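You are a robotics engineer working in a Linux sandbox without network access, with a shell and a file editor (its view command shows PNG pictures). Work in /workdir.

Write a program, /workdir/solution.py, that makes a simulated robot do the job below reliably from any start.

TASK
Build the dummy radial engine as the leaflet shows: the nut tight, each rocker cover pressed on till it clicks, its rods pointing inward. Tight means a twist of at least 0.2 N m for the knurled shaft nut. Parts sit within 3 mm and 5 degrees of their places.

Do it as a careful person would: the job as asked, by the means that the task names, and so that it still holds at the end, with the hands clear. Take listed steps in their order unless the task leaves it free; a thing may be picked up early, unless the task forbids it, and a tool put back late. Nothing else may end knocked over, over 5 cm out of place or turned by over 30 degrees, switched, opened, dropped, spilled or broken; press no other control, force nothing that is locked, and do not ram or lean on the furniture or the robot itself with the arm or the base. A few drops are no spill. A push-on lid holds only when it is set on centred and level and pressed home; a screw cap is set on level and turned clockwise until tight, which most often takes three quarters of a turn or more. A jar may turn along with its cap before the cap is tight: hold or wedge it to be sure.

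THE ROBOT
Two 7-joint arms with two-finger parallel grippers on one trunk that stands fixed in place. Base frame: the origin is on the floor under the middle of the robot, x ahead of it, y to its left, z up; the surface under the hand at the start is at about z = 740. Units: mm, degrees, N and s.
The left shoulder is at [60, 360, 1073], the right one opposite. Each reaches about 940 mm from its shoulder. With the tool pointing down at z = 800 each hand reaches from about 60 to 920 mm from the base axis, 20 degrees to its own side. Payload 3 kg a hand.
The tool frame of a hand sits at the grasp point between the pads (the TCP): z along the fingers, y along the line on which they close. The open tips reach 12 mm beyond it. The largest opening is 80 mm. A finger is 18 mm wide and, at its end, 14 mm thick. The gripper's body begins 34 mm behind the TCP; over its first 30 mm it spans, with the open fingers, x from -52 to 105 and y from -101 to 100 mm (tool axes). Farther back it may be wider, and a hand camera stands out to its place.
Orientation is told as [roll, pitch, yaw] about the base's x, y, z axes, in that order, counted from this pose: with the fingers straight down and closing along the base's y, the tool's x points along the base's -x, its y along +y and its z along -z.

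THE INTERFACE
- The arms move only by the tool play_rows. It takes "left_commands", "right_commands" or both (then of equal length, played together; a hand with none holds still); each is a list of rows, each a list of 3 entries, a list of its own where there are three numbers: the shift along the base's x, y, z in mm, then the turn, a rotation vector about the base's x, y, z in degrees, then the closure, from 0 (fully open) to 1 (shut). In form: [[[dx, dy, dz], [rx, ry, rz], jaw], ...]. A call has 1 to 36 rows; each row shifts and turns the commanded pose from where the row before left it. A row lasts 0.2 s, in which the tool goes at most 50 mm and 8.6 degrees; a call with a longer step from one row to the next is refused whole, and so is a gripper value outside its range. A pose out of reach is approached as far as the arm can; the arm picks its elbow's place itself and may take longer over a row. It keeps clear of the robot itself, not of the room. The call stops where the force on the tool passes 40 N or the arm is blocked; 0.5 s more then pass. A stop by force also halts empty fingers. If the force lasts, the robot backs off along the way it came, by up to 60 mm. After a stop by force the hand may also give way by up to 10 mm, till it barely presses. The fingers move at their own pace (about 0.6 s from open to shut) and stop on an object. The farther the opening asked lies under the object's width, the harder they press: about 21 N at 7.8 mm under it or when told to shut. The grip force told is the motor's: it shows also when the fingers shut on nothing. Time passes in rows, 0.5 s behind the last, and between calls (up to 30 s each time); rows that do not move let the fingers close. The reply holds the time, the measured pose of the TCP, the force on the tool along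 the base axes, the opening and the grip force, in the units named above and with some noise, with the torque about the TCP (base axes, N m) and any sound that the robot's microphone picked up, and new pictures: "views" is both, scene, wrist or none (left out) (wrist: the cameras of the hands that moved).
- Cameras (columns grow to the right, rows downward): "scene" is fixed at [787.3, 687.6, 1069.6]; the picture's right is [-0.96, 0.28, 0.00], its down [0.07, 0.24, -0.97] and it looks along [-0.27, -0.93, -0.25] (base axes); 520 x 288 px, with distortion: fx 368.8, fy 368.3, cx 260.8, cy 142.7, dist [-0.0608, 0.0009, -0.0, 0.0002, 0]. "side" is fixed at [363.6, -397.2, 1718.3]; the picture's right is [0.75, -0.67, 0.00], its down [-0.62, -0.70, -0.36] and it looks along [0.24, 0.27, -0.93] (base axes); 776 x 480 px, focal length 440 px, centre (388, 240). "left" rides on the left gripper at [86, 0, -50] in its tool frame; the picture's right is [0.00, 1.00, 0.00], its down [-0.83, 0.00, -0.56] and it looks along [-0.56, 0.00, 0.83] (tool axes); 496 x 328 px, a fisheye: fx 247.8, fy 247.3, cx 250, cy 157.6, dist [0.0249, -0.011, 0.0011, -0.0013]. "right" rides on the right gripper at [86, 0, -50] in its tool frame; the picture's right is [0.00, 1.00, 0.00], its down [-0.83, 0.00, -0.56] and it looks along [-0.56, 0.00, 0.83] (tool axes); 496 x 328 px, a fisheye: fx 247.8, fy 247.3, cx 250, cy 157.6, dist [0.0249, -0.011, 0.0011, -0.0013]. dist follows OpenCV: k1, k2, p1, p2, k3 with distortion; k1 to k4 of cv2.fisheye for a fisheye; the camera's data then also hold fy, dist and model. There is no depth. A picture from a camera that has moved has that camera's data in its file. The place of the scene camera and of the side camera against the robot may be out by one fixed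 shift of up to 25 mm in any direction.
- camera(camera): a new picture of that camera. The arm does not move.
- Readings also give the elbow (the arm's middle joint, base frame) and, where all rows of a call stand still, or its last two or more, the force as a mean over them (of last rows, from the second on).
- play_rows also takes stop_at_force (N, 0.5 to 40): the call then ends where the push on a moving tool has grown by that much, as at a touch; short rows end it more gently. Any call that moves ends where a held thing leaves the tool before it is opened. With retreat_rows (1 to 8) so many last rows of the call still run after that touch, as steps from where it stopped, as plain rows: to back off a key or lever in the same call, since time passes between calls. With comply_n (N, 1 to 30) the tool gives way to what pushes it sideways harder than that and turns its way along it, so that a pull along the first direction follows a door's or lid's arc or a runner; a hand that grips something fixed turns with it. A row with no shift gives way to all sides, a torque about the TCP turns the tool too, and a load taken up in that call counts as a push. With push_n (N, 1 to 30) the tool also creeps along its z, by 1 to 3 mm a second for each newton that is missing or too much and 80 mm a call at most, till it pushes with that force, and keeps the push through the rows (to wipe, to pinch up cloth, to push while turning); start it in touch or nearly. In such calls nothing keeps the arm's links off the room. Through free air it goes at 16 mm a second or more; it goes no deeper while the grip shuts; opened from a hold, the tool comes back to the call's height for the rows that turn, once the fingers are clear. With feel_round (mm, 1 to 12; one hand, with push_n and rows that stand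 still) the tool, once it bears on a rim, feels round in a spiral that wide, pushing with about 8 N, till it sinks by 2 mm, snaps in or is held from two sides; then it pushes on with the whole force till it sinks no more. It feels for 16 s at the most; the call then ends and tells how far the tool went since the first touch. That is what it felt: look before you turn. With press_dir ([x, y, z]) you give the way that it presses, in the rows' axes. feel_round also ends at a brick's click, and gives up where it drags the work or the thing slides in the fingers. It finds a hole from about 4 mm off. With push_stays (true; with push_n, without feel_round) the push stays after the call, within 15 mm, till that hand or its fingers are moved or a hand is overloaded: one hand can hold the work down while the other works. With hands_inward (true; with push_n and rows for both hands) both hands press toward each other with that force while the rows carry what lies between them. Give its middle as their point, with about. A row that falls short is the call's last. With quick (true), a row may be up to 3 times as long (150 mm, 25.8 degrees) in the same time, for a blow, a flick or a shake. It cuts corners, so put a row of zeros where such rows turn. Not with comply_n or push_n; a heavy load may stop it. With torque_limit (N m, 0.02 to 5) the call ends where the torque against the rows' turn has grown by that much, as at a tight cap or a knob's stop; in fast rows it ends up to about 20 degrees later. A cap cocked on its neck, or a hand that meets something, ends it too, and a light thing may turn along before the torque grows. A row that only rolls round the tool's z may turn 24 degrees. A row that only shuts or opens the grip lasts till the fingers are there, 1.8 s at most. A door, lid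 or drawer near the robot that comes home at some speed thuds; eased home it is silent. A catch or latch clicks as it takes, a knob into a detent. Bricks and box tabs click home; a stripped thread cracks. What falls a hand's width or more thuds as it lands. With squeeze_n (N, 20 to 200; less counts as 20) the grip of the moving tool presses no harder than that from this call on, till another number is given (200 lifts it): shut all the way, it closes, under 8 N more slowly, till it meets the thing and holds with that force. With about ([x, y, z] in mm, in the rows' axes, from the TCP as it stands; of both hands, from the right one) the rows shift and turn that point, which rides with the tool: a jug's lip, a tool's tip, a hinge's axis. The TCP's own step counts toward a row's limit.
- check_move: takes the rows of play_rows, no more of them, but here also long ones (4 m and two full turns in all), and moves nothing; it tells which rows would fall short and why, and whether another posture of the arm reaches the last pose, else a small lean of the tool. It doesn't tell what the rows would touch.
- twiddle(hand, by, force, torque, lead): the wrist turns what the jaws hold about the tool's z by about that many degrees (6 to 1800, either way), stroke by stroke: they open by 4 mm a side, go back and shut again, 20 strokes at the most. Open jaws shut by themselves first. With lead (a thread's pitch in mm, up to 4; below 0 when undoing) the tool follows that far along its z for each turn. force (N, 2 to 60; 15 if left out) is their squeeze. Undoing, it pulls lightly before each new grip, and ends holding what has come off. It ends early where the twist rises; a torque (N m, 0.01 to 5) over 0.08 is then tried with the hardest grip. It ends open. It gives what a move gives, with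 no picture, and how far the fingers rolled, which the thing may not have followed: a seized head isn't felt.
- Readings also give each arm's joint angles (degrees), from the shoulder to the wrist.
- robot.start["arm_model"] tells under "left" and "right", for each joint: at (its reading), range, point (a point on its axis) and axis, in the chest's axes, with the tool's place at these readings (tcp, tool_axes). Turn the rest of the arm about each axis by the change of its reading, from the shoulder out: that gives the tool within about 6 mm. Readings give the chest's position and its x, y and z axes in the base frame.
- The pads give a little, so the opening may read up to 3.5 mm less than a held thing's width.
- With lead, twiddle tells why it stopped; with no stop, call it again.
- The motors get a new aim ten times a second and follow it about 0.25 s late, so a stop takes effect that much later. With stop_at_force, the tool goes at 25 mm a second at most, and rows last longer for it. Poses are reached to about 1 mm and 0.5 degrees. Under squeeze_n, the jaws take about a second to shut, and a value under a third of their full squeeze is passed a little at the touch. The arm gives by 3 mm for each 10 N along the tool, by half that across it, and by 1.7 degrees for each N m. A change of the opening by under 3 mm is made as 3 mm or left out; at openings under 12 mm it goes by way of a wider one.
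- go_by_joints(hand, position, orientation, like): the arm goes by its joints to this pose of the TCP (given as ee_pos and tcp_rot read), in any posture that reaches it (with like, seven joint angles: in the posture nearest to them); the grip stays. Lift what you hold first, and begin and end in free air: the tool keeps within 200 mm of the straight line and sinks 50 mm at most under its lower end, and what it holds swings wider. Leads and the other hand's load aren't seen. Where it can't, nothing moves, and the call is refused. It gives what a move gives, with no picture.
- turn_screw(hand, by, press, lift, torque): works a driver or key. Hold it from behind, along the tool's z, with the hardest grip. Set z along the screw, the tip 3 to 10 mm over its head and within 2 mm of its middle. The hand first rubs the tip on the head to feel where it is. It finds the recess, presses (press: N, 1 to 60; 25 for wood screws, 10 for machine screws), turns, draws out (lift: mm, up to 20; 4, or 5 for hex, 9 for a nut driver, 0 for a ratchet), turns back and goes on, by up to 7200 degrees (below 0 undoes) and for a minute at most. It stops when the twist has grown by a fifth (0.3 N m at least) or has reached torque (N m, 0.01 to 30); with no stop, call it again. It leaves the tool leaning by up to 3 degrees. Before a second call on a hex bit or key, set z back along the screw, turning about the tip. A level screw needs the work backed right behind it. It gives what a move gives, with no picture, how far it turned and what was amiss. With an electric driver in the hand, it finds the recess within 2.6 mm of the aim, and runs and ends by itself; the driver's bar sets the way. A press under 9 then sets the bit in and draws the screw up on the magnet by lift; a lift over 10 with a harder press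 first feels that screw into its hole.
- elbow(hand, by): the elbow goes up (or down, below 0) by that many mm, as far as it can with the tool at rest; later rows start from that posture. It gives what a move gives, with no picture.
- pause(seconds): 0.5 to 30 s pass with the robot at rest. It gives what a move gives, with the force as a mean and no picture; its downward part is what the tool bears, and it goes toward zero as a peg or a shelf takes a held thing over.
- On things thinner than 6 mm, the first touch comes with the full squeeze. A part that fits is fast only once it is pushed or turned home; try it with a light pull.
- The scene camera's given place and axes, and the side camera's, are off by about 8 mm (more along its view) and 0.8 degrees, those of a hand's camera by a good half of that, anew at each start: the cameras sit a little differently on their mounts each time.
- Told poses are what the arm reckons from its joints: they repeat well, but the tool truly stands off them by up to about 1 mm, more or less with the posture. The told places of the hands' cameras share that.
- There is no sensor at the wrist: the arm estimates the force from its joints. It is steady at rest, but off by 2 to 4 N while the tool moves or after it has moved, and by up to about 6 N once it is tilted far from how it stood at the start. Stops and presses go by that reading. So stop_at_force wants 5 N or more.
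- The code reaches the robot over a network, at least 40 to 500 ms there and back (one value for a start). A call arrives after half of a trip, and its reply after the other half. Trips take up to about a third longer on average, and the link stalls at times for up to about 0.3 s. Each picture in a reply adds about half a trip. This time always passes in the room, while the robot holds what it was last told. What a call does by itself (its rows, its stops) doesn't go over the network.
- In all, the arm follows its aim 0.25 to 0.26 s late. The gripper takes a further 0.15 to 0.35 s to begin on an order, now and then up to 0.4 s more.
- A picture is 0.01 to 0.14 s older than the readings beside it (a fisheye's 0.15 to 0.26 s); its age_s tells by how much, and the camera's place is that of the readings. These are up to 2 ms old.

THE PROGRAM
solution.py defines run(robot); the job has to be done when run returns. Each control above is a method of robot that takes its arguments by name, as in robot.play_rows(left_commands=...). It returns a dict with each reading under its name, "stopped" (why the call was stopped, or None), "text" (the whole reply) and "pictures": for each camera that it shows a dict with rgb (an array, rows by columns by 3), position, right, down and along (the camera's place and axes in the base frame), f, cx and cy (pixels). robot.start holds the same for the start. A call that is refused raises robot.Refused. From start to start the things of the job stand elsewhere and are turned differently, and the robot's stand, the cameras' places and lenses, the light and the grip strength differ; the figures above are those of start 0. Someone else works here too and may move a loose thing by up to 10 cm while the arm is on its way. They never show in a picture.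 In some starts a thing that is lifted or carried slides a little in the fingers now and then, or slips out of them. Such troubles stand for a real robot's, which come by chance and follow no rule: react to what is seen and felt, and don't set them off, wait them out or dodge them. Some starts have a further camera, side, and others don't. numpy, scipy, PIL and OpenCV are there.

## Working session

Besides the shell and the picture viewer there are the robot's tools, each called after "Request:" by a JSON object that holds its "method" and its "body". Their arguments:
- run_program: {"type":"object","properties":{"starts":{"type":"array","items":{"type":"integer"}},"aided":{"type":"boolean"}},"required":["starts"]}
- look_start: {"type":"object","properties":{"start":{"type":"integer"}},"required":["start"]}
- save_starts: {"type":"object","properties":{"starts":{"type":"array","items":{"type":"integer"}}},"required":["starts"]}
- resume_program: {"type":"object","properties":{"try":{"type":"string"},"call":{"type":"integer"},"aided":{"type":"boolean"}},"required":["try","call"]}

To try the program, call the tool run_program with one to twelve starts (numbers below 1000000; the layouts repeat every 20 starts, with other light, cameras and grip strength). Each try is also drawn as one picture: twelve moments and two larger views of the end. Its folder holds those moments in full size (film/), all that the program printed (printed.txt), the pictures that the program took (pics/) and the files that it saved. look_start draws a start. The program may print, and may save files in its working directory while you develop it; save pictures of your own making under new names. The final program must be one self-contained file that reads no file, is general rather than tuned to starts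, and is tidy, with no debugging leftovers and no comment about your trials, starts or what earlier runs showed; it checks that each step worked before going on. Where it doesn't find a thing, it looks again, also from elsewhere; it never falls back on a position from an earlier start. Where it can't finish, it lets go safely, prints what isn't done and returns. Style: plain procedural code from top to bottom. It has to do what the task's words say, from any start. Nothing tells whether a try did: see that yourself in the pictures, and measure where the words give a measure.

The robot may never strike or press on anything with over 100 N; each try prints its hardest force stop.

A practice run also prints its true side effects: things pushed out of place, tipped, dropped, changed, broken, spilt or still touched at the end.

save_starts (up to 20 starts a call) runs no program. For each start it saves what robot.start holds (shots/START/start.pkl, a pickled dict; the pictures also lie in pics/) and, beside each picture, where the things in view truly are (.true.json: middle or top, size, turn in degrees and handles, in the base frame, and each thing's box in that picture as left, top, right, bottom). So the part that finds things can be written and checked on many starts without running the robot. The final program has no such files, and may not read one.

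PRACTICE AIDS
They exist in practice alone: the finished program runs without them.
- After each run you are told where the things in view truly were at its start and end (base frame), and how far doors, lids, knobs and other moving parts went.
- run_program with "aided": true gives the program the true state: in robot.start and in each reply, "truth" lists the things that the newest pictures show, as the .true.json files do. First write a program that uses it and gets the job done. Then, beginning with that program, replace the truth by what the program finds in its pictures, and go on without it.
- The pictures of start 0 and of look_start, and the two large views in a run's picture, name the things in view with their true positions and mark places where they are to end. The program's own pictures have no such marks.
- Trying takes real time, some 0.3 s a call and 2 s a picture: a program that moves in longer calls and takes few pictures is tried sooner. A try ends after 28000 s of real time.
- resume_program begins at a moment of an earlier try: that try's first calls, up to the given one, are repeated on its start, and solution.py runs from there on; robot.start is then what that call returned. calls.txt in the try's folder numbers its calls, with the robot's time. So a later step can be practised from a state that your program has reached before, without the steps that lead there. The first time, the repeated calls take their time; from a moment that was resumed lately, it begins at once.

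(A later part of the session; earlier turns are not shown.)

Request:
{"method": "run_program", "body": {"starts": [1,2,3,5,7,8,9,10,11,12,13,14], "aided": true}}

```text
start 1: the program ran to its end; ended at 3 s after 1 calls; force stops 0; side effects: none; picture: runs/015_start1/film.png
truly, at the start (base frame, mm): engine backplate middle [578.0, -80.0, 787.0], turned -90.0 degrees; finned cylinder middle [417.0, 67.0, 755.0], turned -8.0 degrees; finned cylinder middle [615.0, 72.0, 755.0], turned 11.0 degrees; finned cylinder middle [457.0, 128.0, 755.0], turned 1.0 degrees; finned cylinder middle [658.0, 154.0, 755.0], turned 14.0 degrees; finned cylinder middle [431.0, 190.0, 755.0], turned -14.0 degrees; finned cylinder middle [553.0, 160.0, 755.0], turned -1.0 degrees; finned cylinder middle [538.0, 294.0, 755.0], turned -20.0 degrees; crankcase front middle [776.0, 273.0, 754.0], turned -2.0 degrees; ignition ring middle [737.0, -416.0, 744.0], turned 110.0 degrees; gear housing middle [414.0, 385.0, 752.0], turned -161.0 degrees; rocker cover middle [407.0, -217.0, 746.0], turned 16.0 degrees; rocker cover middle [644.0, -219.0, 746.0], turned 14.0 degrees; rocker cover middle [435.0, -287.0, 746.0], turned -30.0 degrees; rocker cover middle [542.0, -276.0, 746.0], turned -2.0 degrees; rocker cover middle [397.0, -350.0, 746.0], turned -5.0 degrees
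truly, at the end (base frame, mm): engine backplate middle [578.0, -80.0, 787.0], turned -90.0 degrees; finned cylinder middle [417.0, 67.0, 755.0], turned -8.0 degrees; finned cylinder middle [615.0, 72.0, 755.0], turned 11.0 degrees; finned cylinder middle [457.0, 128.0, 755.0], turned 1.0 degrees; finned cylinder middle [658.0, 154.0, 755.0], turned 14.0 degrees; finned cylinder middle [431.0, 190.0, 755.0], turned -14.0 degrees; finned cylinder middle [553.0, 160.0, 755.0], turned -1.0 degrees; finned cylinder middle [538.0, 294.0, 755.0], turned -20.0 degrees; crankcase front middle [776.0, 273.0, 754.0], turned -2.0 degrees; ignition ring middle [737.0, -416.0, 744.0], turned 110.0 degrees; gear housing middle [414.0, 385.0, 752.0], turned -161.0 degrees; rocker cover middle [407.0, -217.0, 746.0], turned 16.0 degrees; rocker cover middle [644.0, -219.0, 746.0], turned 14.0 degrees; rocker cover middle [435.0, -287.0, 746.0], turned -30.0 degrees; rocker cover middle [542.0, -276.0, 746.0], turned -2.0 degrees; rocker cover middle [397.0, -350.0, 746.0], turned -5.0 degrees

start 2: the program ran to its end; ended at 3 s after 1 calls; force stops 0; side effects: none; picture: runs/015_start2/film.png
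truly, at the start (base frame, mm): engine backplate middle [632.0, -83.0, 787.0], turned -96.0 degrees; finned cylinder middle [461.0, -52.0, 755.0], turned -2.0 degrees; finned cylinder middle [551.0, 67.0, 755.0], turned 16.0 degrees; finned cylinder middle [456.0, 105.0, 755.0], turned 17.0 degrees; finned cylinder middle [694.0, 105.0, 755.0], turned 34.0 degrees; finned cylinder middle [482.0, 188.0, 755.0], turned 3.0 degrees; finned cylinder middle [594.0, 215.0, 755.0], turned 2.0 degrees; finned cylinder middle [473.0, 296.0, 755.0], turned -17.0 degrees; crankcase front middle [753.0, 251.0, 754.0], turned -139.0 degrees; ignition ring middle [739.0, -319.0, 744.0], turned -77.0 degrees; gear housing middle [630.0, 286.0, 752.0], turned 74.0 degrees; rocker cover middle [461.0, -209.0, 746.0], turned -35.0 degrees; rocker cover middle [606.0, -229.0, 746.0], turned 4.0 degrees; rocker cover middle [505.0, -285.0, 746.0], turned -3.0 degrees; rocker cover middle [595.0, -296.0, 746.0], turned -16.0 degrees; rocker cover middle [472.0, -344.0, 746.0], turned -5.0 degrees
truly, at the end (base frame, mm): engine backplate middle [632.0, -83.0, 787.0], turned -96.0 degrees; finned cylinder middle [461.0, -52.0, 755.0], turned -2.0 degrees; finned cylinder middle [551.0, 67.0, 755.0], turned 16.0 degrees; finned cylinder middle [456.0, 105.0, 755.0], turned 17.0 degrees; finned cylinder middle [694.0, 105.0, 755.0], turned 34.0 degrees; finned cylinder middle [482.0, 188.0, 755.0], turned 3.0 degrees; finned cylinder middle [594.0, 215.0, 755.0], turned 2.0 degrees; finned cylinder middle [473.0, 296.0, 755.0], turned -17.0 degrees; crankcase front middle [753.0, 251.0, 754.0], turned -139.0 degrees; ignition ring middle [739.0, -319.0, 744.0], turned -77.0 degrees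; gear housing middle [630.0, 286.0, 752.0], turned 74.0 degrees; rocker cover middle [461.0, -209.0, 746.0], turned -35.0 degrees; rocker cover middle [606.0, -229.0, 746.0], turned 4.0 degrees; rocker cover middle [505.0, -285.0, 746.0], turned -3.0 degrees; rocker cover middle [595.0, -296.0, 746.0], turned -16.0 degrees; rocker cover middle [472.0, -344.0, 746.0], turned -5.0 degrees

start 3: the program ran to its end; ended at 3 s after 1 calls; force stops 0; side effects: none; picture: runs/015_start3/film.png
truly, at the start (base frame, mm): engine backplate middle [608.0, -133.0, 787.0], turned -99.0 degrees; finned cylinder middle [433.0, -116.0, 755.0], turned -15.0 degrees; finned cylinder middle [543.0, 26.0, 755.0], turned 1.0 degrees; finned cylinder middle [455.0, 30.0, 755.0], turned -3.0 degrees; finned cylinder middle [584.0, 86.0, 755.0], turned 7.0 degrees; finned cylinder middle [448.0, 114.0, 755.0], turned -3.0 degrees; finned cylinder middle [649.0, 154.0, 755.0], turned -4.0 degrees; finned cylinder middle [504.0, 224.0, 755.0], turned -20.0 degrees; crankcase front middle [674.0, 74.0, 754.0], turned -90.0 degrees; ignition ring middle [661.0, -526.0, 744.0], turned 5.0 degrees; gear housing middle [679.0, 223.0, 752.0], turned 41.0 degrees; rocker cover middle [442.0, -247.0, 746.0], turned -9.0 degrees; rocker cover middle [612.0, -284.0, 746.0], turned 4.0 degrees; rocker cover middle [422.0, -316.0, 746.0], turned 31.0 degrees; rocker cover middle [511.0, -301.0, 746.0], turned -3.0 degrees; rocker cover middle [452.0, -396.0, 746.0], turned -5.0 degrees
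truly, at the end (base frame, mm): engine backplate middle [608.0, -133.0, 787.0], turned -99.0 degrees; finned cylinder middle [433.0, -116.0, 755.0], turned -15.0 degrees; finned cylinder middle [543.0, 26.0, 755.0], turned 1.0 degrees; finned cylinder middle [455.0, 30.0, 755.0], turned -3.0 degrees; finned cylinder middle [584.0, 86.0, 755.0], turned 7.0 degrees; finned cylinder middle [448.0, 114.0, 755.0], turned -3.0 degrees; finned cylinder middle [649.0, 154.0, 755.0], turned -4.0 degrees; finned cylinder middle [504.0, 224.0, 755.0], turned -20.0 degrees; crankcase front middle [674.0, 74.0, 754.0], turned -90.0 degrees; ignition ring middle [661.0, -526.0, 744.0], turned 5.0 degrees; gear housing middle [679.0, 223.0, 752.0], turned 41.0 degrees; rocker cover middle [442.0, -247.0, 746.0], turned -9.0 degrees; rocker cover middle [612.0, -284.0, 746.0], turned 4.0 degrees; rocker cover middle [422.0, -316.0, 746.0], turned 31.0 degrees; rocker cover middle [511.0, -301.0, 746.0], turned -3.0 degrees; rocker cover middle [452.0, -396.0, 746.0], turned -5.0 degrees

start 5: the program ran to its end; ended at 3 s after 1 calls; force stops 0; side effects: none; picture: runs/015_start5/film.png
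truly, at the start (base frame, mm): engine backplate middle [563.0, -87.0, 787.0], turned -90.0 degrees; finned cylinder middle [395.0, 6.0, 755.0], turned 19.0 degrees; finned cylinder middle [409.0, -58.0, 755.0], turned -5.0 degrees; finned cylinder middle [396.0, 109.0, 755.0], turned 3.0 degrees; finned cylinder middle [573.0, 95.0, 755.0], turned 2.0 degrees; finned cylinder middle [369.0, 165.0, 755.0], turned -3.0 degrees; finned cylinder middle [462.0, 170.0, 755.0], turned -11.0 degrees; finned cylinder middle [395.0, 242.0, 755.0], turned 22.0 degrees; crankcase front middle [724.0, 125.0, 754.0], turned 156.0 degrees; ignition ring middle [357.0, -135.0, 744.0], turned -85.0 degrees; gear housing middle [581.0, 240.0, 752.0], turned 120.0 degrees; rocker cover middle [355.0, -221.0, 746.0], turned -29.0 degrees; rocker cover middle [585.0, -265.0, 746.0], turned -12.0 degrees; rocker cover middle [381.0, -289.0, 746.0], turned 22.0 degrees; rocker cover middle [508.0, -276.0, 746.0], turned -24.0 degrees; rocker cover middle [399.0, -349.0, 746.0], turned 0.0 degrees
truly, at the end (base frame, mm): engine backplate middle [563.0, -87.0, 787.0], turned -90.0 degrees; finned cylinder middle [395.0, 6.0, 755.0], turned 19.0 degrees; finned cylinder middle [409.0, -58.0, 755.0], turned -5.0 degrees; finned cylinder middle [396.0, 109.0, 755.0], turned 3.0 degrees; finned cylinder middle [573.0, 95.0, 755.0], turned 2.0 degrees; finned cylinder middle [369.0, 165.0, 755.0], turned -3.0 degrees; finned cylinder middle [462.0, 170.0, 755.0], turned -11.0 degrees; finned cylinder middle [395.0, 242.0, 755.0], turned 22.0 degrees; crankcase front middle [724.0, 125.0, 754.0], turned 156.0 degrees; ignition ring middle [357.0, -135.0, 744.0], turned -85.0 degrees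; gear housing middle [581.0, 240.0, 752.0], turned 120.0 degrees; rocker cover middle [355.0, -221.0, 746.0], turned -29.0 degrees; rocker cover middle [585.0, -265.0, 746.0], turned -12.0 degrees; rocker cover middle [381.0, -289.0, 746.0], turned 22.0 degrees; rocker cover middle [508.0, -276.0, 746.0], turned -24.0 degrees; rocker cover middle [399.0, -349.0, 746.0], turned 0.0 degrees

start 7: the program ran to its end; ended at 3 s after 1 calls; force stops 0; side effects: none; picture: runs/015_start7/film.png
truly, at the start (base frame, mm): engine backplate middle [509.0, -134.0, 787.0], turned -91.0 degrees; finned cylinder middle [375.0, 8.0, 755.0], turned 19.0 degrees; finned cylinder middle [494.0, 12.0, 755.0], turned -13.0 degrees; finned cylinder middle [388.0, 74.0, 755.0], turned 0.0 degrees; finned cylinder middle [511.0, 77.0, 755.0], turned 22.0 degrees; finned cylinder middle [500.0, 219.0, 755.0], turned 21.0 degrees; finned cylinder middle [414.0, 134.0, 755.0], turned -20.0 degrees; finned cylinder middle [366.0, 207.0, 755.0], turned 16.0 degrees; crankcase front middle [611.0, 208.0, 754.0], turned -108.0 degrees; ignition ring middle [351.0, -195.0, 744.0], turned 147.0 degrees; gear housing middle [612.0, 59.0, 752.0], turned -161.0 degrees; rocker cover middle [368.0, -284.0, 746.0], turned -27.0 degrees; rocker cover middle [485.0, -285.0, 746.0], turned 10.0 degrees; rocker cover middle [395.0, -342.0, 746.0], turned 3.0 degrees; rocker cover middle [568.0, -320.0, 746.0], turned -3.0 degrees; rocker cover middle [404.0, -402.0, 746.0], turned 5.0 degrees
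truly, at the end (base frame, mm): engine backplate middle [509.0, -134.0, 787.0], turned -91.0 degrees; finned cylinder middle [375.0, 8.0, 755.0], turned 19.0 degrees; finned cylinder middle [494.0, 12.0, 755.0], turned -13.0 degrees; finned cylinder middle [388.0, 74.0, 755.0], turned 0.0 degrees; finned cylinder middle [511.0, 77.0, 755.0], turned 22.0 degrees; finned cylinder middle [500.0, 219.0, 755.0], turned 21.0 degrees; finned cylinder middle [414.0, 134.0, 755.0], turned -20.0 degrees; finned cylinder middle [366.0, 207.0, 755.0], turned 16.0 degrees; crankcase front middle [611.0, 208.0, 754.0], turned -108.0 degrees; ignition ring middle [351.0, -195.0, 744.0], turned 147.0 degrees; gear housing middle [612.0, 59.0, 752.0], turned -161.0 degrees; rocker cover middle [368.0, -284.0, 746.0], turned -27.0 degrees; rocker cover middle [485.0, -285.0, 746.0], turned 10.0 degrees; rocker cover middle [395.0, -342.0, 746.0], turned 3.0 degrees; rocker cover middle [568.0, -320.0, 746.0], turned -3.0 degrees; rocker cover middle [404.0, -402.0, 746.0], turned 5.0 degrees

start 8: the program ran to its end; ended at 3 s after 1 calls; force stops 0; side effects: none; picture: runs/015_start8/film.png
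truly, at the start (base frame, mm): engine backplate middle [651.0, -91.0, 787.0], turned -89.0 degrees; finned cylinder middle [471.0, 43.0, 755.0], turned -23.0 degrees; finned cylinder middle [603.0, 57.0, 755.0], turned 8.0 degrees; finned cylinder middle [474.0, 131.0, 755.0], turned 8.0 degrees; finned cylinder middle [574.0, 115.0, 755.0], turned 2.0 degrees; finned cylinder middle [495.0, 192.0, 755.0], turned 2.0 degrees; finned cylinder middle [678.0, 192.0, 755.0], turned 9.0 degrees; finned cylinder middle [507.0, 257.0, 755.0], turned 31.0 degrees; crankcase front middle [635.0, 277.0, 754.0], turned 79.0 degrees; ignition ring middle [485.0, -53.0, 744.0], turned 6.0 degrees; gear housing middle [800.0, 199.0, 752.0], turned 73.0 degrees; rocker cover middle [500.0, -143.0, 746.0], turned -16.0 degrees; rocker cover middle [700.0, -232.0, 746.0], turned 7.0 degrees; rocker cover middle [477.0, -267.0, 746.0], turned -9.0 degrees; rocker cover middle [707.0, -311.0, 746.0], turned -40.0 degrees; rocker cover middle [574.0, -239.0, 746.0], turned -4.0 degrees
truly, at the end (base frame, mm): engine backplate middle [651.0, -91.0, 787.0], turned -89.0 degrees; finned cylinder middle [471.0, 43.0, 755.0], turned -23.0 degrees; finned cylinder middle [603.0, 57.0, 755.0], turned 8.0 degrees; finned cylinder middle [474.0, 131.0, 755.0], turned 8.0 degrees; finned cylinder middle [574.0, 115.0, 755.0], turned 2.0 degrees; finned cylinder middle [495.0, 192.0, 755.0], turned 2.0 degrees; finned cylinder middle [678.0, 192.0, 755.0], turned 9.0 degrees; finned cylinder middle [507.0, 257.0, 755.0], turned 31.0 degrees; crankcase front middle [635.0, 277.0, 754.0], turned 79.0 degrees; ignition ring middle [485.0, -53.0, 744.0], turned 6.0 degrees; gear housing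 middle [800.0, 199.0, 752.0], turned 73.0 degrees; rocker cover middle [500.0, -143.0, 746.0], turned -16.0 degrees; rocker cover middle [700.0, -232.0, 746.0], turned 7.0 degrees; rocker cover middle [477.0, -267.0, 746.0], turned -9.0 degrees; rocker cover middle [707.0, -311.0, 746.0], turned -40.0 degrees; rocker cover middle [574.0, -239.0, 746.0], turned -4.0 degrees

start 9: the program ran to its end; ended at 3 s after 1 calls; force stops 0; side effects: none; picture: runs/015_start9/film.png
truly, at the start (base frame, mm): engine backplate middle [529.0, -125.0, 787.0], turned -89.0 degrees; finned cylinder middle [360.0, -4.0, 755.0], turned -12.0 degrees; finned cylinder middle [483.0, 14.0, 755.0], turned -4.0 degrees; finned cylinder middle [380.0, 70.0, 755.0], turned -3.0 degrees; finned cylinder middle [517.0, 88.0, 755.0], turned -6.0 degrees; finned cylinder middle [361.0, 142.0, 755.0], turned -12.0 degrees; finned cylinder middle [500.0, 168.0, 755.0], turned 10.0 degrees; finned cylinder middle [362.0, 225.0, 755.0], turned 5.0 degrees; crankcase front middle [628.0, 55.0, 754.0], turned -65.0 degrees; ignition ring middle [633.0, -453.0, 744.0], turned 147.0 degrees; gear housing middle [579.0, 236.0, 752.0], turned 139.0 degrees; rocker cover middle [366.0, -183.0, 746.0], turned -25.0 degrees; rocker cover middle [449.0, -263.0, 746.0], turned 8.0 degrees; rocker cover middle [378.0, -328.0, 746.0], turned -3.0 degrees; rocker cover middle [534.0, -286.0, 746.0], turned -32.0 degrees; rocker cover middle [498.0, -459.0, 746.0], turned -16.0 degrees
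truly, at the end (base frame, mm): engine backplate middle [529.0, -125.0, 787.0], turned -89.0 degrees; finned cylinder middle [360.0, -4.0, 755.0], turned -12.0 degrees; finned cylinder middle [483.0, 14.0, 755.0], turned -4.0 degrees; finned cylinder middle [380.0, 70.0, 755.0], turned -3.0 degrees; finned cylinder middle [517.0, 88.0, 755.0], turned -6.0 degrees; finned cylinder middle [361.0, 142.0, 755.0], turned -12.0 degrees; finned cylinder middle [500.0, 168.0, 755.0], turned 10.0 degrees; finned cylinder middle [362.0, 225.0, 755.0], turned 5.0 degrees; crankcase front middle [628.0, 55.0, 754.0], turned -65.0 degrees; ignition ring middle [633.0, -453.0, 744.0], turned 147.0 degrees; gear housing middle [579.0, 236.0, 752.0], turned 139.0 degrees; rocker cover middle [366.0, -183.0, 746.0], turned -25.0 degrees; rocker cover middle [449.0, -263.0, 746.0], turned 8.0 degrees; rocker cover middle [378.0, -328.0, 746.0], turned -3.0 degrees; rocker cover middle [534.0, -286.0, 746.0], turned -32.0 degrees; rocker cover middle [498.0, -459.0, 746.0], turned -16.0 degrees

start 10: the program ran to its end; ended at 4 s after 1 calls; force stops 0; side effects: none; picture: runs/015_start10/film.png
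truly, at the start (base frame, mm): engine backplate middle [660.0, -82.0, 787.0], turned -89.0 degrees; finned cylinder middle [474.0, 63.0, 755.0], turned -13.0 degrees; finned cylinder middle [480.0, -13.0, 755.0], turned -30.0 degrees; finned cylinder middle [471.0, 142.0, 755.0], turned 2.0 degrees; finned cylinder middle [573.0, 79.0, 755.0], turned 16.0 degrees; finned cylinder middle [595.0, 268.0, 755.0], turned 1.0 degrees; finned cylinder middle [559.0, 165.0, 755.0], turned -8.0 degrees; finned cylinder middle [498.0, 286.0, 755.0], turned -11.0 degrees; crankcase front middle [717.0, 100.0, 754.0], turned 25.0 degrees; ignition ring middle [689.0, -264.0, 744.0], turned -160.0 degrees; gear housing middle [741.0, 199.0, 752.0], turned -177.0 degrees; rocker cover middle [478.0, -179.0, 746.0], turned -28.0 degrees; rocker cover middle [572.0, -221.0, 746.0], turned 11.0 degrees; rocker cover middle [498.0, -278.0, 746.0], turned -5.0 degrees; rocker cover middle [584.0, -294.0, 746.0], turned -13.0 degrees; rocker cover middle [500.0, -328.0, 746.0], turned -2.0 degrees
truly, at the end (base frame, mm): engine backplate middle [660.0, -82.0, 787.0], turned -89.0 degrees; finned cylinder middle [474.0, 63.0, 755.0], turned -13.0 degrees; finned cylinder middle [480.0, -13.0, 755.0], turned -30.0 degrees; finned cylinder middle [471.0, 142.0, 755.0], turned 2.0 degrees; finned cylinder middle [573.0, 79.0, 755.0], turned 16.0 degrees; finned cylinder middle [595.0, 268.0, 755.0], turned 1.0 degrees; finned cylinder middle [559.0, 165.0, 755.0], turned -8.0 degrees; finned cylinder middle [498.0, 286.0, 755.0], turned -11.0 degrees; crankcase front middle [717.0, 100.0, 754.0], turned 25.0 degrees; ignition ring middle [689.0, -264.0, 744.0], turned -160.0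 degrees; gear housing middle [741.0, 199.0, 752.0], turned -177.0 degrees; rocker cover middle [478.0, -179.0, 746.0], turned -28.0 degrees; rocker cover middle [572.0, -221.0, 746.0], turned 11.0 degrees; rocker cover middle [498.0, -278.0, 746.0], turned -5.0 degrees; rocker cover middle [584.0, -294.0, 746.0], turned -13.0 degrees; rocker cover middle [500.0, -328.0, 746.0], turned -2.0 degrees

start 11: the program ran to its end; ended at 3 s after 1 calls; force stops 0; side effects: none; picture: runs/015_start11/film.png
truly, at the start (base frame, mm): engine backplate middle [441.0, -135.0, 787.0], turned -93.0 degrees; finned cylinder middle [317.0, 17.0, 755.0], turned 1.0 degrees; finned cylinder middle [484.0, 17.0, 755.0], turned -6.0 degrees; finned cylinder middle [319.0, 75.0, 755.0], turned -4.0 degrees; finned cylinder middle [419.0, 72.0, 755.0], turned -1.0 degrees; finned cylinder middle [315.0, 143.0, 755.0], turned -8.0 degrees; finned cylinder middle [437.0, 177.0, 755.0], turned -22.0 degrees; finned cylinder middle [339.0, 243.0, 755.0], turned 26.0 degrees; crankcase front middle [590.0, 91.0, 754.0], turned 161.0 degrees; ignition ring middle [549.0, -348.0, 744.0], turned 176.0 degrees; gear housing middle [544.0, 229.0, 752.0], turned -23.0 degrees; rocker cover middle [324.0, -286.0, 746.0], turned -9.0 degrees; rocker cover middle [437.0, -286.0, 746.0], turned 3.0 degrees; rocker cover middle [360.0, -340.0, 746.0], turned 7.0 degrees; rocker cover middle [437.0, -346.0, 746.0], turned -2.0 degrees; rocker cover middle [448.0, -469.0, 746.0], turned 20.0 degrees
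truly, at the end (base frame, mm): engine backplate middle [441.0, -135.0, 787.0], turned -93.0 degrees; finned cylinder middle [317.0, 17.0, 755.0], turned 1.0 degrees; finned cylinder middle [484.0, 17.0, 755.0], turned -6.0 degrees; finned cylinder middle [319.0, 75.0, 755.0], turned -4.0 degrees; finned cylinder middle [419.0, 72.0, 755.0], turned -1.0 degrees; finned cylinder middle [315.0, 143.0, 755.0], turned -8.0 degrees; finned cylinder middle [437.0, 177.0, 755.0], turned -22.0 degrees; finned cylinder middle [339.0, 243.0, 755.0], turned 26.0 degrees; crankcase front middle [590.0, 91.0, 754.0], turned 161.0 degrees; ignition ring middle [549.0, -348.0, 744.0], turned 176.0 degrees; gear housing middle [544.0, 229.0, 752.0], turned -23.0 degrees; rocker cover middle [324.0, -286.0, 746.0], turned -9.0 degrees; rocker cover middle [437.0, -286.0, 746.0], turned 3.0 degrees; rocker cover middle [360.0, -340.0, 746.0], turned 7.0 degrees; rocker cover middle [437.0, -346.0, 746.0], turned -2.0 degrees; rocker cover middle [448.0, -469.0, 746.0], turned 20.0 degrees

start 12: the program ran to its end; ended at 3 s after 1 calls; force stops 0; side effects: none; picture: runs/015_start12/film.png
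truly, at the start (base frame, mm): engine backplate middle [517.0, -126.0, 787.0], turned -92.0 degrees; finned cylinder middle [359.0, -75.0, 755.0], turned 3.0 degrees; finned cylinder middle [438.0, 22.0, 755.0], turned -11.0 degrees; finned cylinder middle [323.0, 58.0, 755.0], turned -18.0 degrees; finned cylinder middle [421.0, 78.0, 755.0], turned 3.0 degrees; finned cylinder middle [321.0, 130.0, 755.0], turned 19.0 degrees; finned cylinder middle [441.0, 175.0, 755.0], turned -15.0 degrees; finned cylinder middle [328.0, 225.0, 755.0], turned 0.0 degrees; crankcase front middle [562.0, 78.0, 754.0], turned 153.0 degrees; ignition ring middle [590.0, -443.0, 744.0], turned -115.0 degrees; gear housing middle [533.0, 200.0, 752.0], turned 133.0 degrees; rocker cover middle [360.0, -205.0, 746.0], turned -5.0 degrees; rocker cover middle [368.0, -270.0, 746.0], turned -10.0 degrees; rocker cover middle [443.0, -272.0, 746.0], turned 20.0 degrees; rocker cover middle [576.0, -315.0, 746.0], turned 16.0 degrees; rocker cover middle [363.0, -391.0, 746.0], turned -6.0 degrees
truly, at the end (base frame, mm): engine backplate middle [517.0, -126.0, 787.0], turned -92.0 degrees; finned cylinder middle [359.0, -75.0, 755.0], turned 3.0 degrees; finned cylinder middle [438.0, 22.0, 755.0], turned -11.0 degrees; finned cylinder middle [323.0, 58.0, 755.0], turned -18.0 degrees; finned cylinder middle [421.0, 78.0, 755.0], turned 3.0 degrees; finned cylinder middle [321.0, 130.0, 755.0], turned 19.0 degrees; finned cylinder middle [441.0, 175.0, 755.0], turned -15.0 degrees; finned cylinder middle [328.0, 225.0, 755.0], turned 0.0 degrees; crankcase front middle [562.0, 78.0, 754.0], turned 153.0 degrees; ignition ring middle [590.0, -443.0, 744.0], turned -115.0 degrees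; gear housing middle [533.0, 200.0, 752.0], turned 133.0 degrees; rocker cover middle [360.0, -205.0, 746.0], turned -5.0 degrees; rocker cover middle [368.0, -270.0, 746.0], turned -10.0 degrees; rocker cover middle [443.0, -272.0, 746.0], turned 20.0 degrees; rocker cover middle [576.0, -315.0, 746.0], turned 16.0 degrees; rocker cover middle [363.0, -391.0, 746.0], turned -6.0 degrees

start 13: the program ran to its end; ended at 3 s after 1 calls; force stops 0; side effects: none; picture: runs/015_start13/film.png
truly, at the start (base frame, mm): engine backplate middle [496.0, -79.0, 787.0], turned -86.0 degrees; finned cylinder middle [334.0, -49.0, 755.0], turned 10.0 degrees; finned cylinder middle [429.0, 70.0, 755.0], turned -1.0 degrees; finned cylinder middle [335.0, 51.0, 755.0], turned 8.0 degrees; finned cylinder middle [518.0, 66.0, 755.0], turned -13.0 degrees; finned cylinder middle [434.0, 139.0, 755.0], turned -2.0 degrees; finned cylinder middle [418.0, 198.0, 755.0], turned -4.0 degrees; finned cylinder middle [347.0, 303.0, 755.0], turned 10.0 degrees; crankcase front middle [671.0, 241.0, 754.0], turned -124.0 degrees; ignition ring middle [535.0, -388.0, 744.0], turned -71.0 degrees; gear housing middle [543.0, 150.0, 752.0], turned -41.0 degrees; rocker cover middle [333.0, -150.0, 746.0], turned -16.0 degrees; rocker cover middle [537.0, -271.0, 746.0], turned 15.0 degrees; rocker cover middle [335.0, -216.0, 746.0], turned -17.0 degrees; rocker cover middle [435.0, -226.0, 746.0], turned 2.0 degrees; rocker cover middle [387.0, -283.0, 746.0], turned -19.0 degrees
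truly, at the end (base frame, mm): engine backplate middle [496.0, -79.0, 787.0], turned -86.0 degrees; finned cylinder middle [334.0, -49.0, 755.0], turned 10.0 degrees; finned cylinder middle [429.0, 70.0, 755.0], turned -1.0 degrees; finned cylinder middle [335.0, 51.0, 755.0], turned 8.0 degrees; finned cylinder middle [518.0, 66.0, 755.0], turned -13.0 degrees; finned cylinder middle [434.0, 139.0, 755.0], turned -2.0 degrees; finned cylinder middle [418.0, 198.0, 755.0], turned -4.0 degrees; finned cylinder middle [347.0, 303.0, 755.0], turned 10.0 degrees; crankcase front middle [671.0, 241.0, 754.0], turned -124.0 degrees; ignition ring middle [535.0, -388.0, 744.0], turned -71.0 degrees; gear housing middle [543.0, 150.0, 752.0], turned -41.0 degrees; rocker cover middle [333.0, -150.0, 746.0], turned -16.0 degrees; rocker cover middle [537.0, -271.0, 746.0], turned 15.0 degrees; rocker cover middle [335.0, -216.0, 746.0], turned -17.0 degrees; rocker cover middle [435.0, -226.0, 746.0], turned 2.0 degrees; rocker cover middle [387.0, -283.0, 746.0], turned -19.0 degrees

start 14: the program ran to its end; ended at 3 s after 1 calls; force stops 0; side effects: none; picture: runs/015_start14/film.png
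truly, at the start (base frame, mm): engine backplate middle [440.0, -134.0, 787.0], turned -94.0 degrees; finned cylinder middle [347.0, 14.0, 755.0], turned 20.0 degrees; finned cylinder middle [450.0, 21.0, 755.0], turned -7.0 degrees; finned cylinder middle [337.0, 82.0, 755.0], turned -10.0 degrees; finned cylinder middle [459.0, 82.0, 755.0], turned 2.0 degrees; finned cylinder middle [309.0, 144.0, 755.0], turned 7.0 degrees; finned cylinder middle [438.0, 140.0, 755.0], turned 6.0 degrees; finned cylinder middle [401.0, 206.0, 755.0], turned 30.0 degrees; crankcase front middle [562.0, 94.0, 754.0], turned -62.0 degrees; ignition ring middle [464.0, -495.0, 744.0], turned -112.0 degrees; gear housing middle [571.0, 215.0, 752.0], turned -11.0 degrees; rocker cover middle [314.0, -283.0, 746.0], turned 13.0 degrees; rocker cover middle [525.0, -276.0, 746.0], turned 5.0 degrees; rocker cover middle [372.0, -345.0, 746.0], turned 3.0 degrees; rocker cover middle [445.0, -288.0, 746.0], turned 1.0 degrees; rocker cover middle [347.0, -401.0, 746.0], turned -11.0 degrees
truly, at the end (base frame, mm): engine backplate middle [440.0, -134.0, 787.0], turned -94.0 degrees; finned cylinder middle [347.0, 14.0, 755.0], turned 20.0 degrees; finned cylinder middle [450.0, 21.0, 755.0], turned -7.0 degrees; finned cylinder middle [337.0, 82.0, 755.0], turned -10.0 degrees; finned cylinder middle [459.0, 82.0, 755.0], turned 2.0 degrees; finned cylinder middle [309.0, 144.0, 755.0], turned 7.0 degrees; finned cylinder middle [438.0, 140.0, 755.0], turned 6.0 degrees; finned cylinder middle [401.0, 206.0, 755.0], turned 30.0 degrees; crankcase front middle [562.0, 94.0, 754.0], turned -62.0 degrees; ignition ring middle [464.0, -495.0, 744.0], turned -112.0 degrees; gear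 housing middle [571.0, 215.0, 752.0], turned -11.0 degrees; rocker cover middle [314.0, -283.0, 746.0], turned 13.0 degrees; rocker cover middle [525.0, -276.0, 746.0], turned 5.0 degrees; rocker cover middle [372.0, -345.0, 746.0], turned 3.0 degrees; rocker cover middle [445.0, -288.0, 746.0], turned 1.0 degrees; rocker cover middle [347.0, -401.0, 746.0], turned -11.0 degrees
```

```bash
cd /workdir; grep . runs/015_*/g.txt runs/016_*/g.txt 2>/dev/null
```

```text
runs/015_start1/g.txt:17.6 14.2 0.0
runs/015_start10/g.txt:20.4 20.6 0.0
runs/015_start11/g.txt:31.4 31.6 0.0
runs/015_start12/g.txt:23.4 23.3 0.0
runs/015_start13/g.txt:21.2 20.9 0.0
runs/015_start14/g.txt:31.8 34.9 0.0
runs/015_start2/g.txt:24.7 23.5 0.0
runs/015_start3/g.txt:26.3 25.6 0.0
runs/015_start5/g.txt:15.2 15.7 0.0
runs/015_start7/g.txt:25.0 23.8 0.0
runs/015_start8/g.txt:19.5 20.6 0.0
runs/015_start9/g.txt:18.5 18.1 0.0
```

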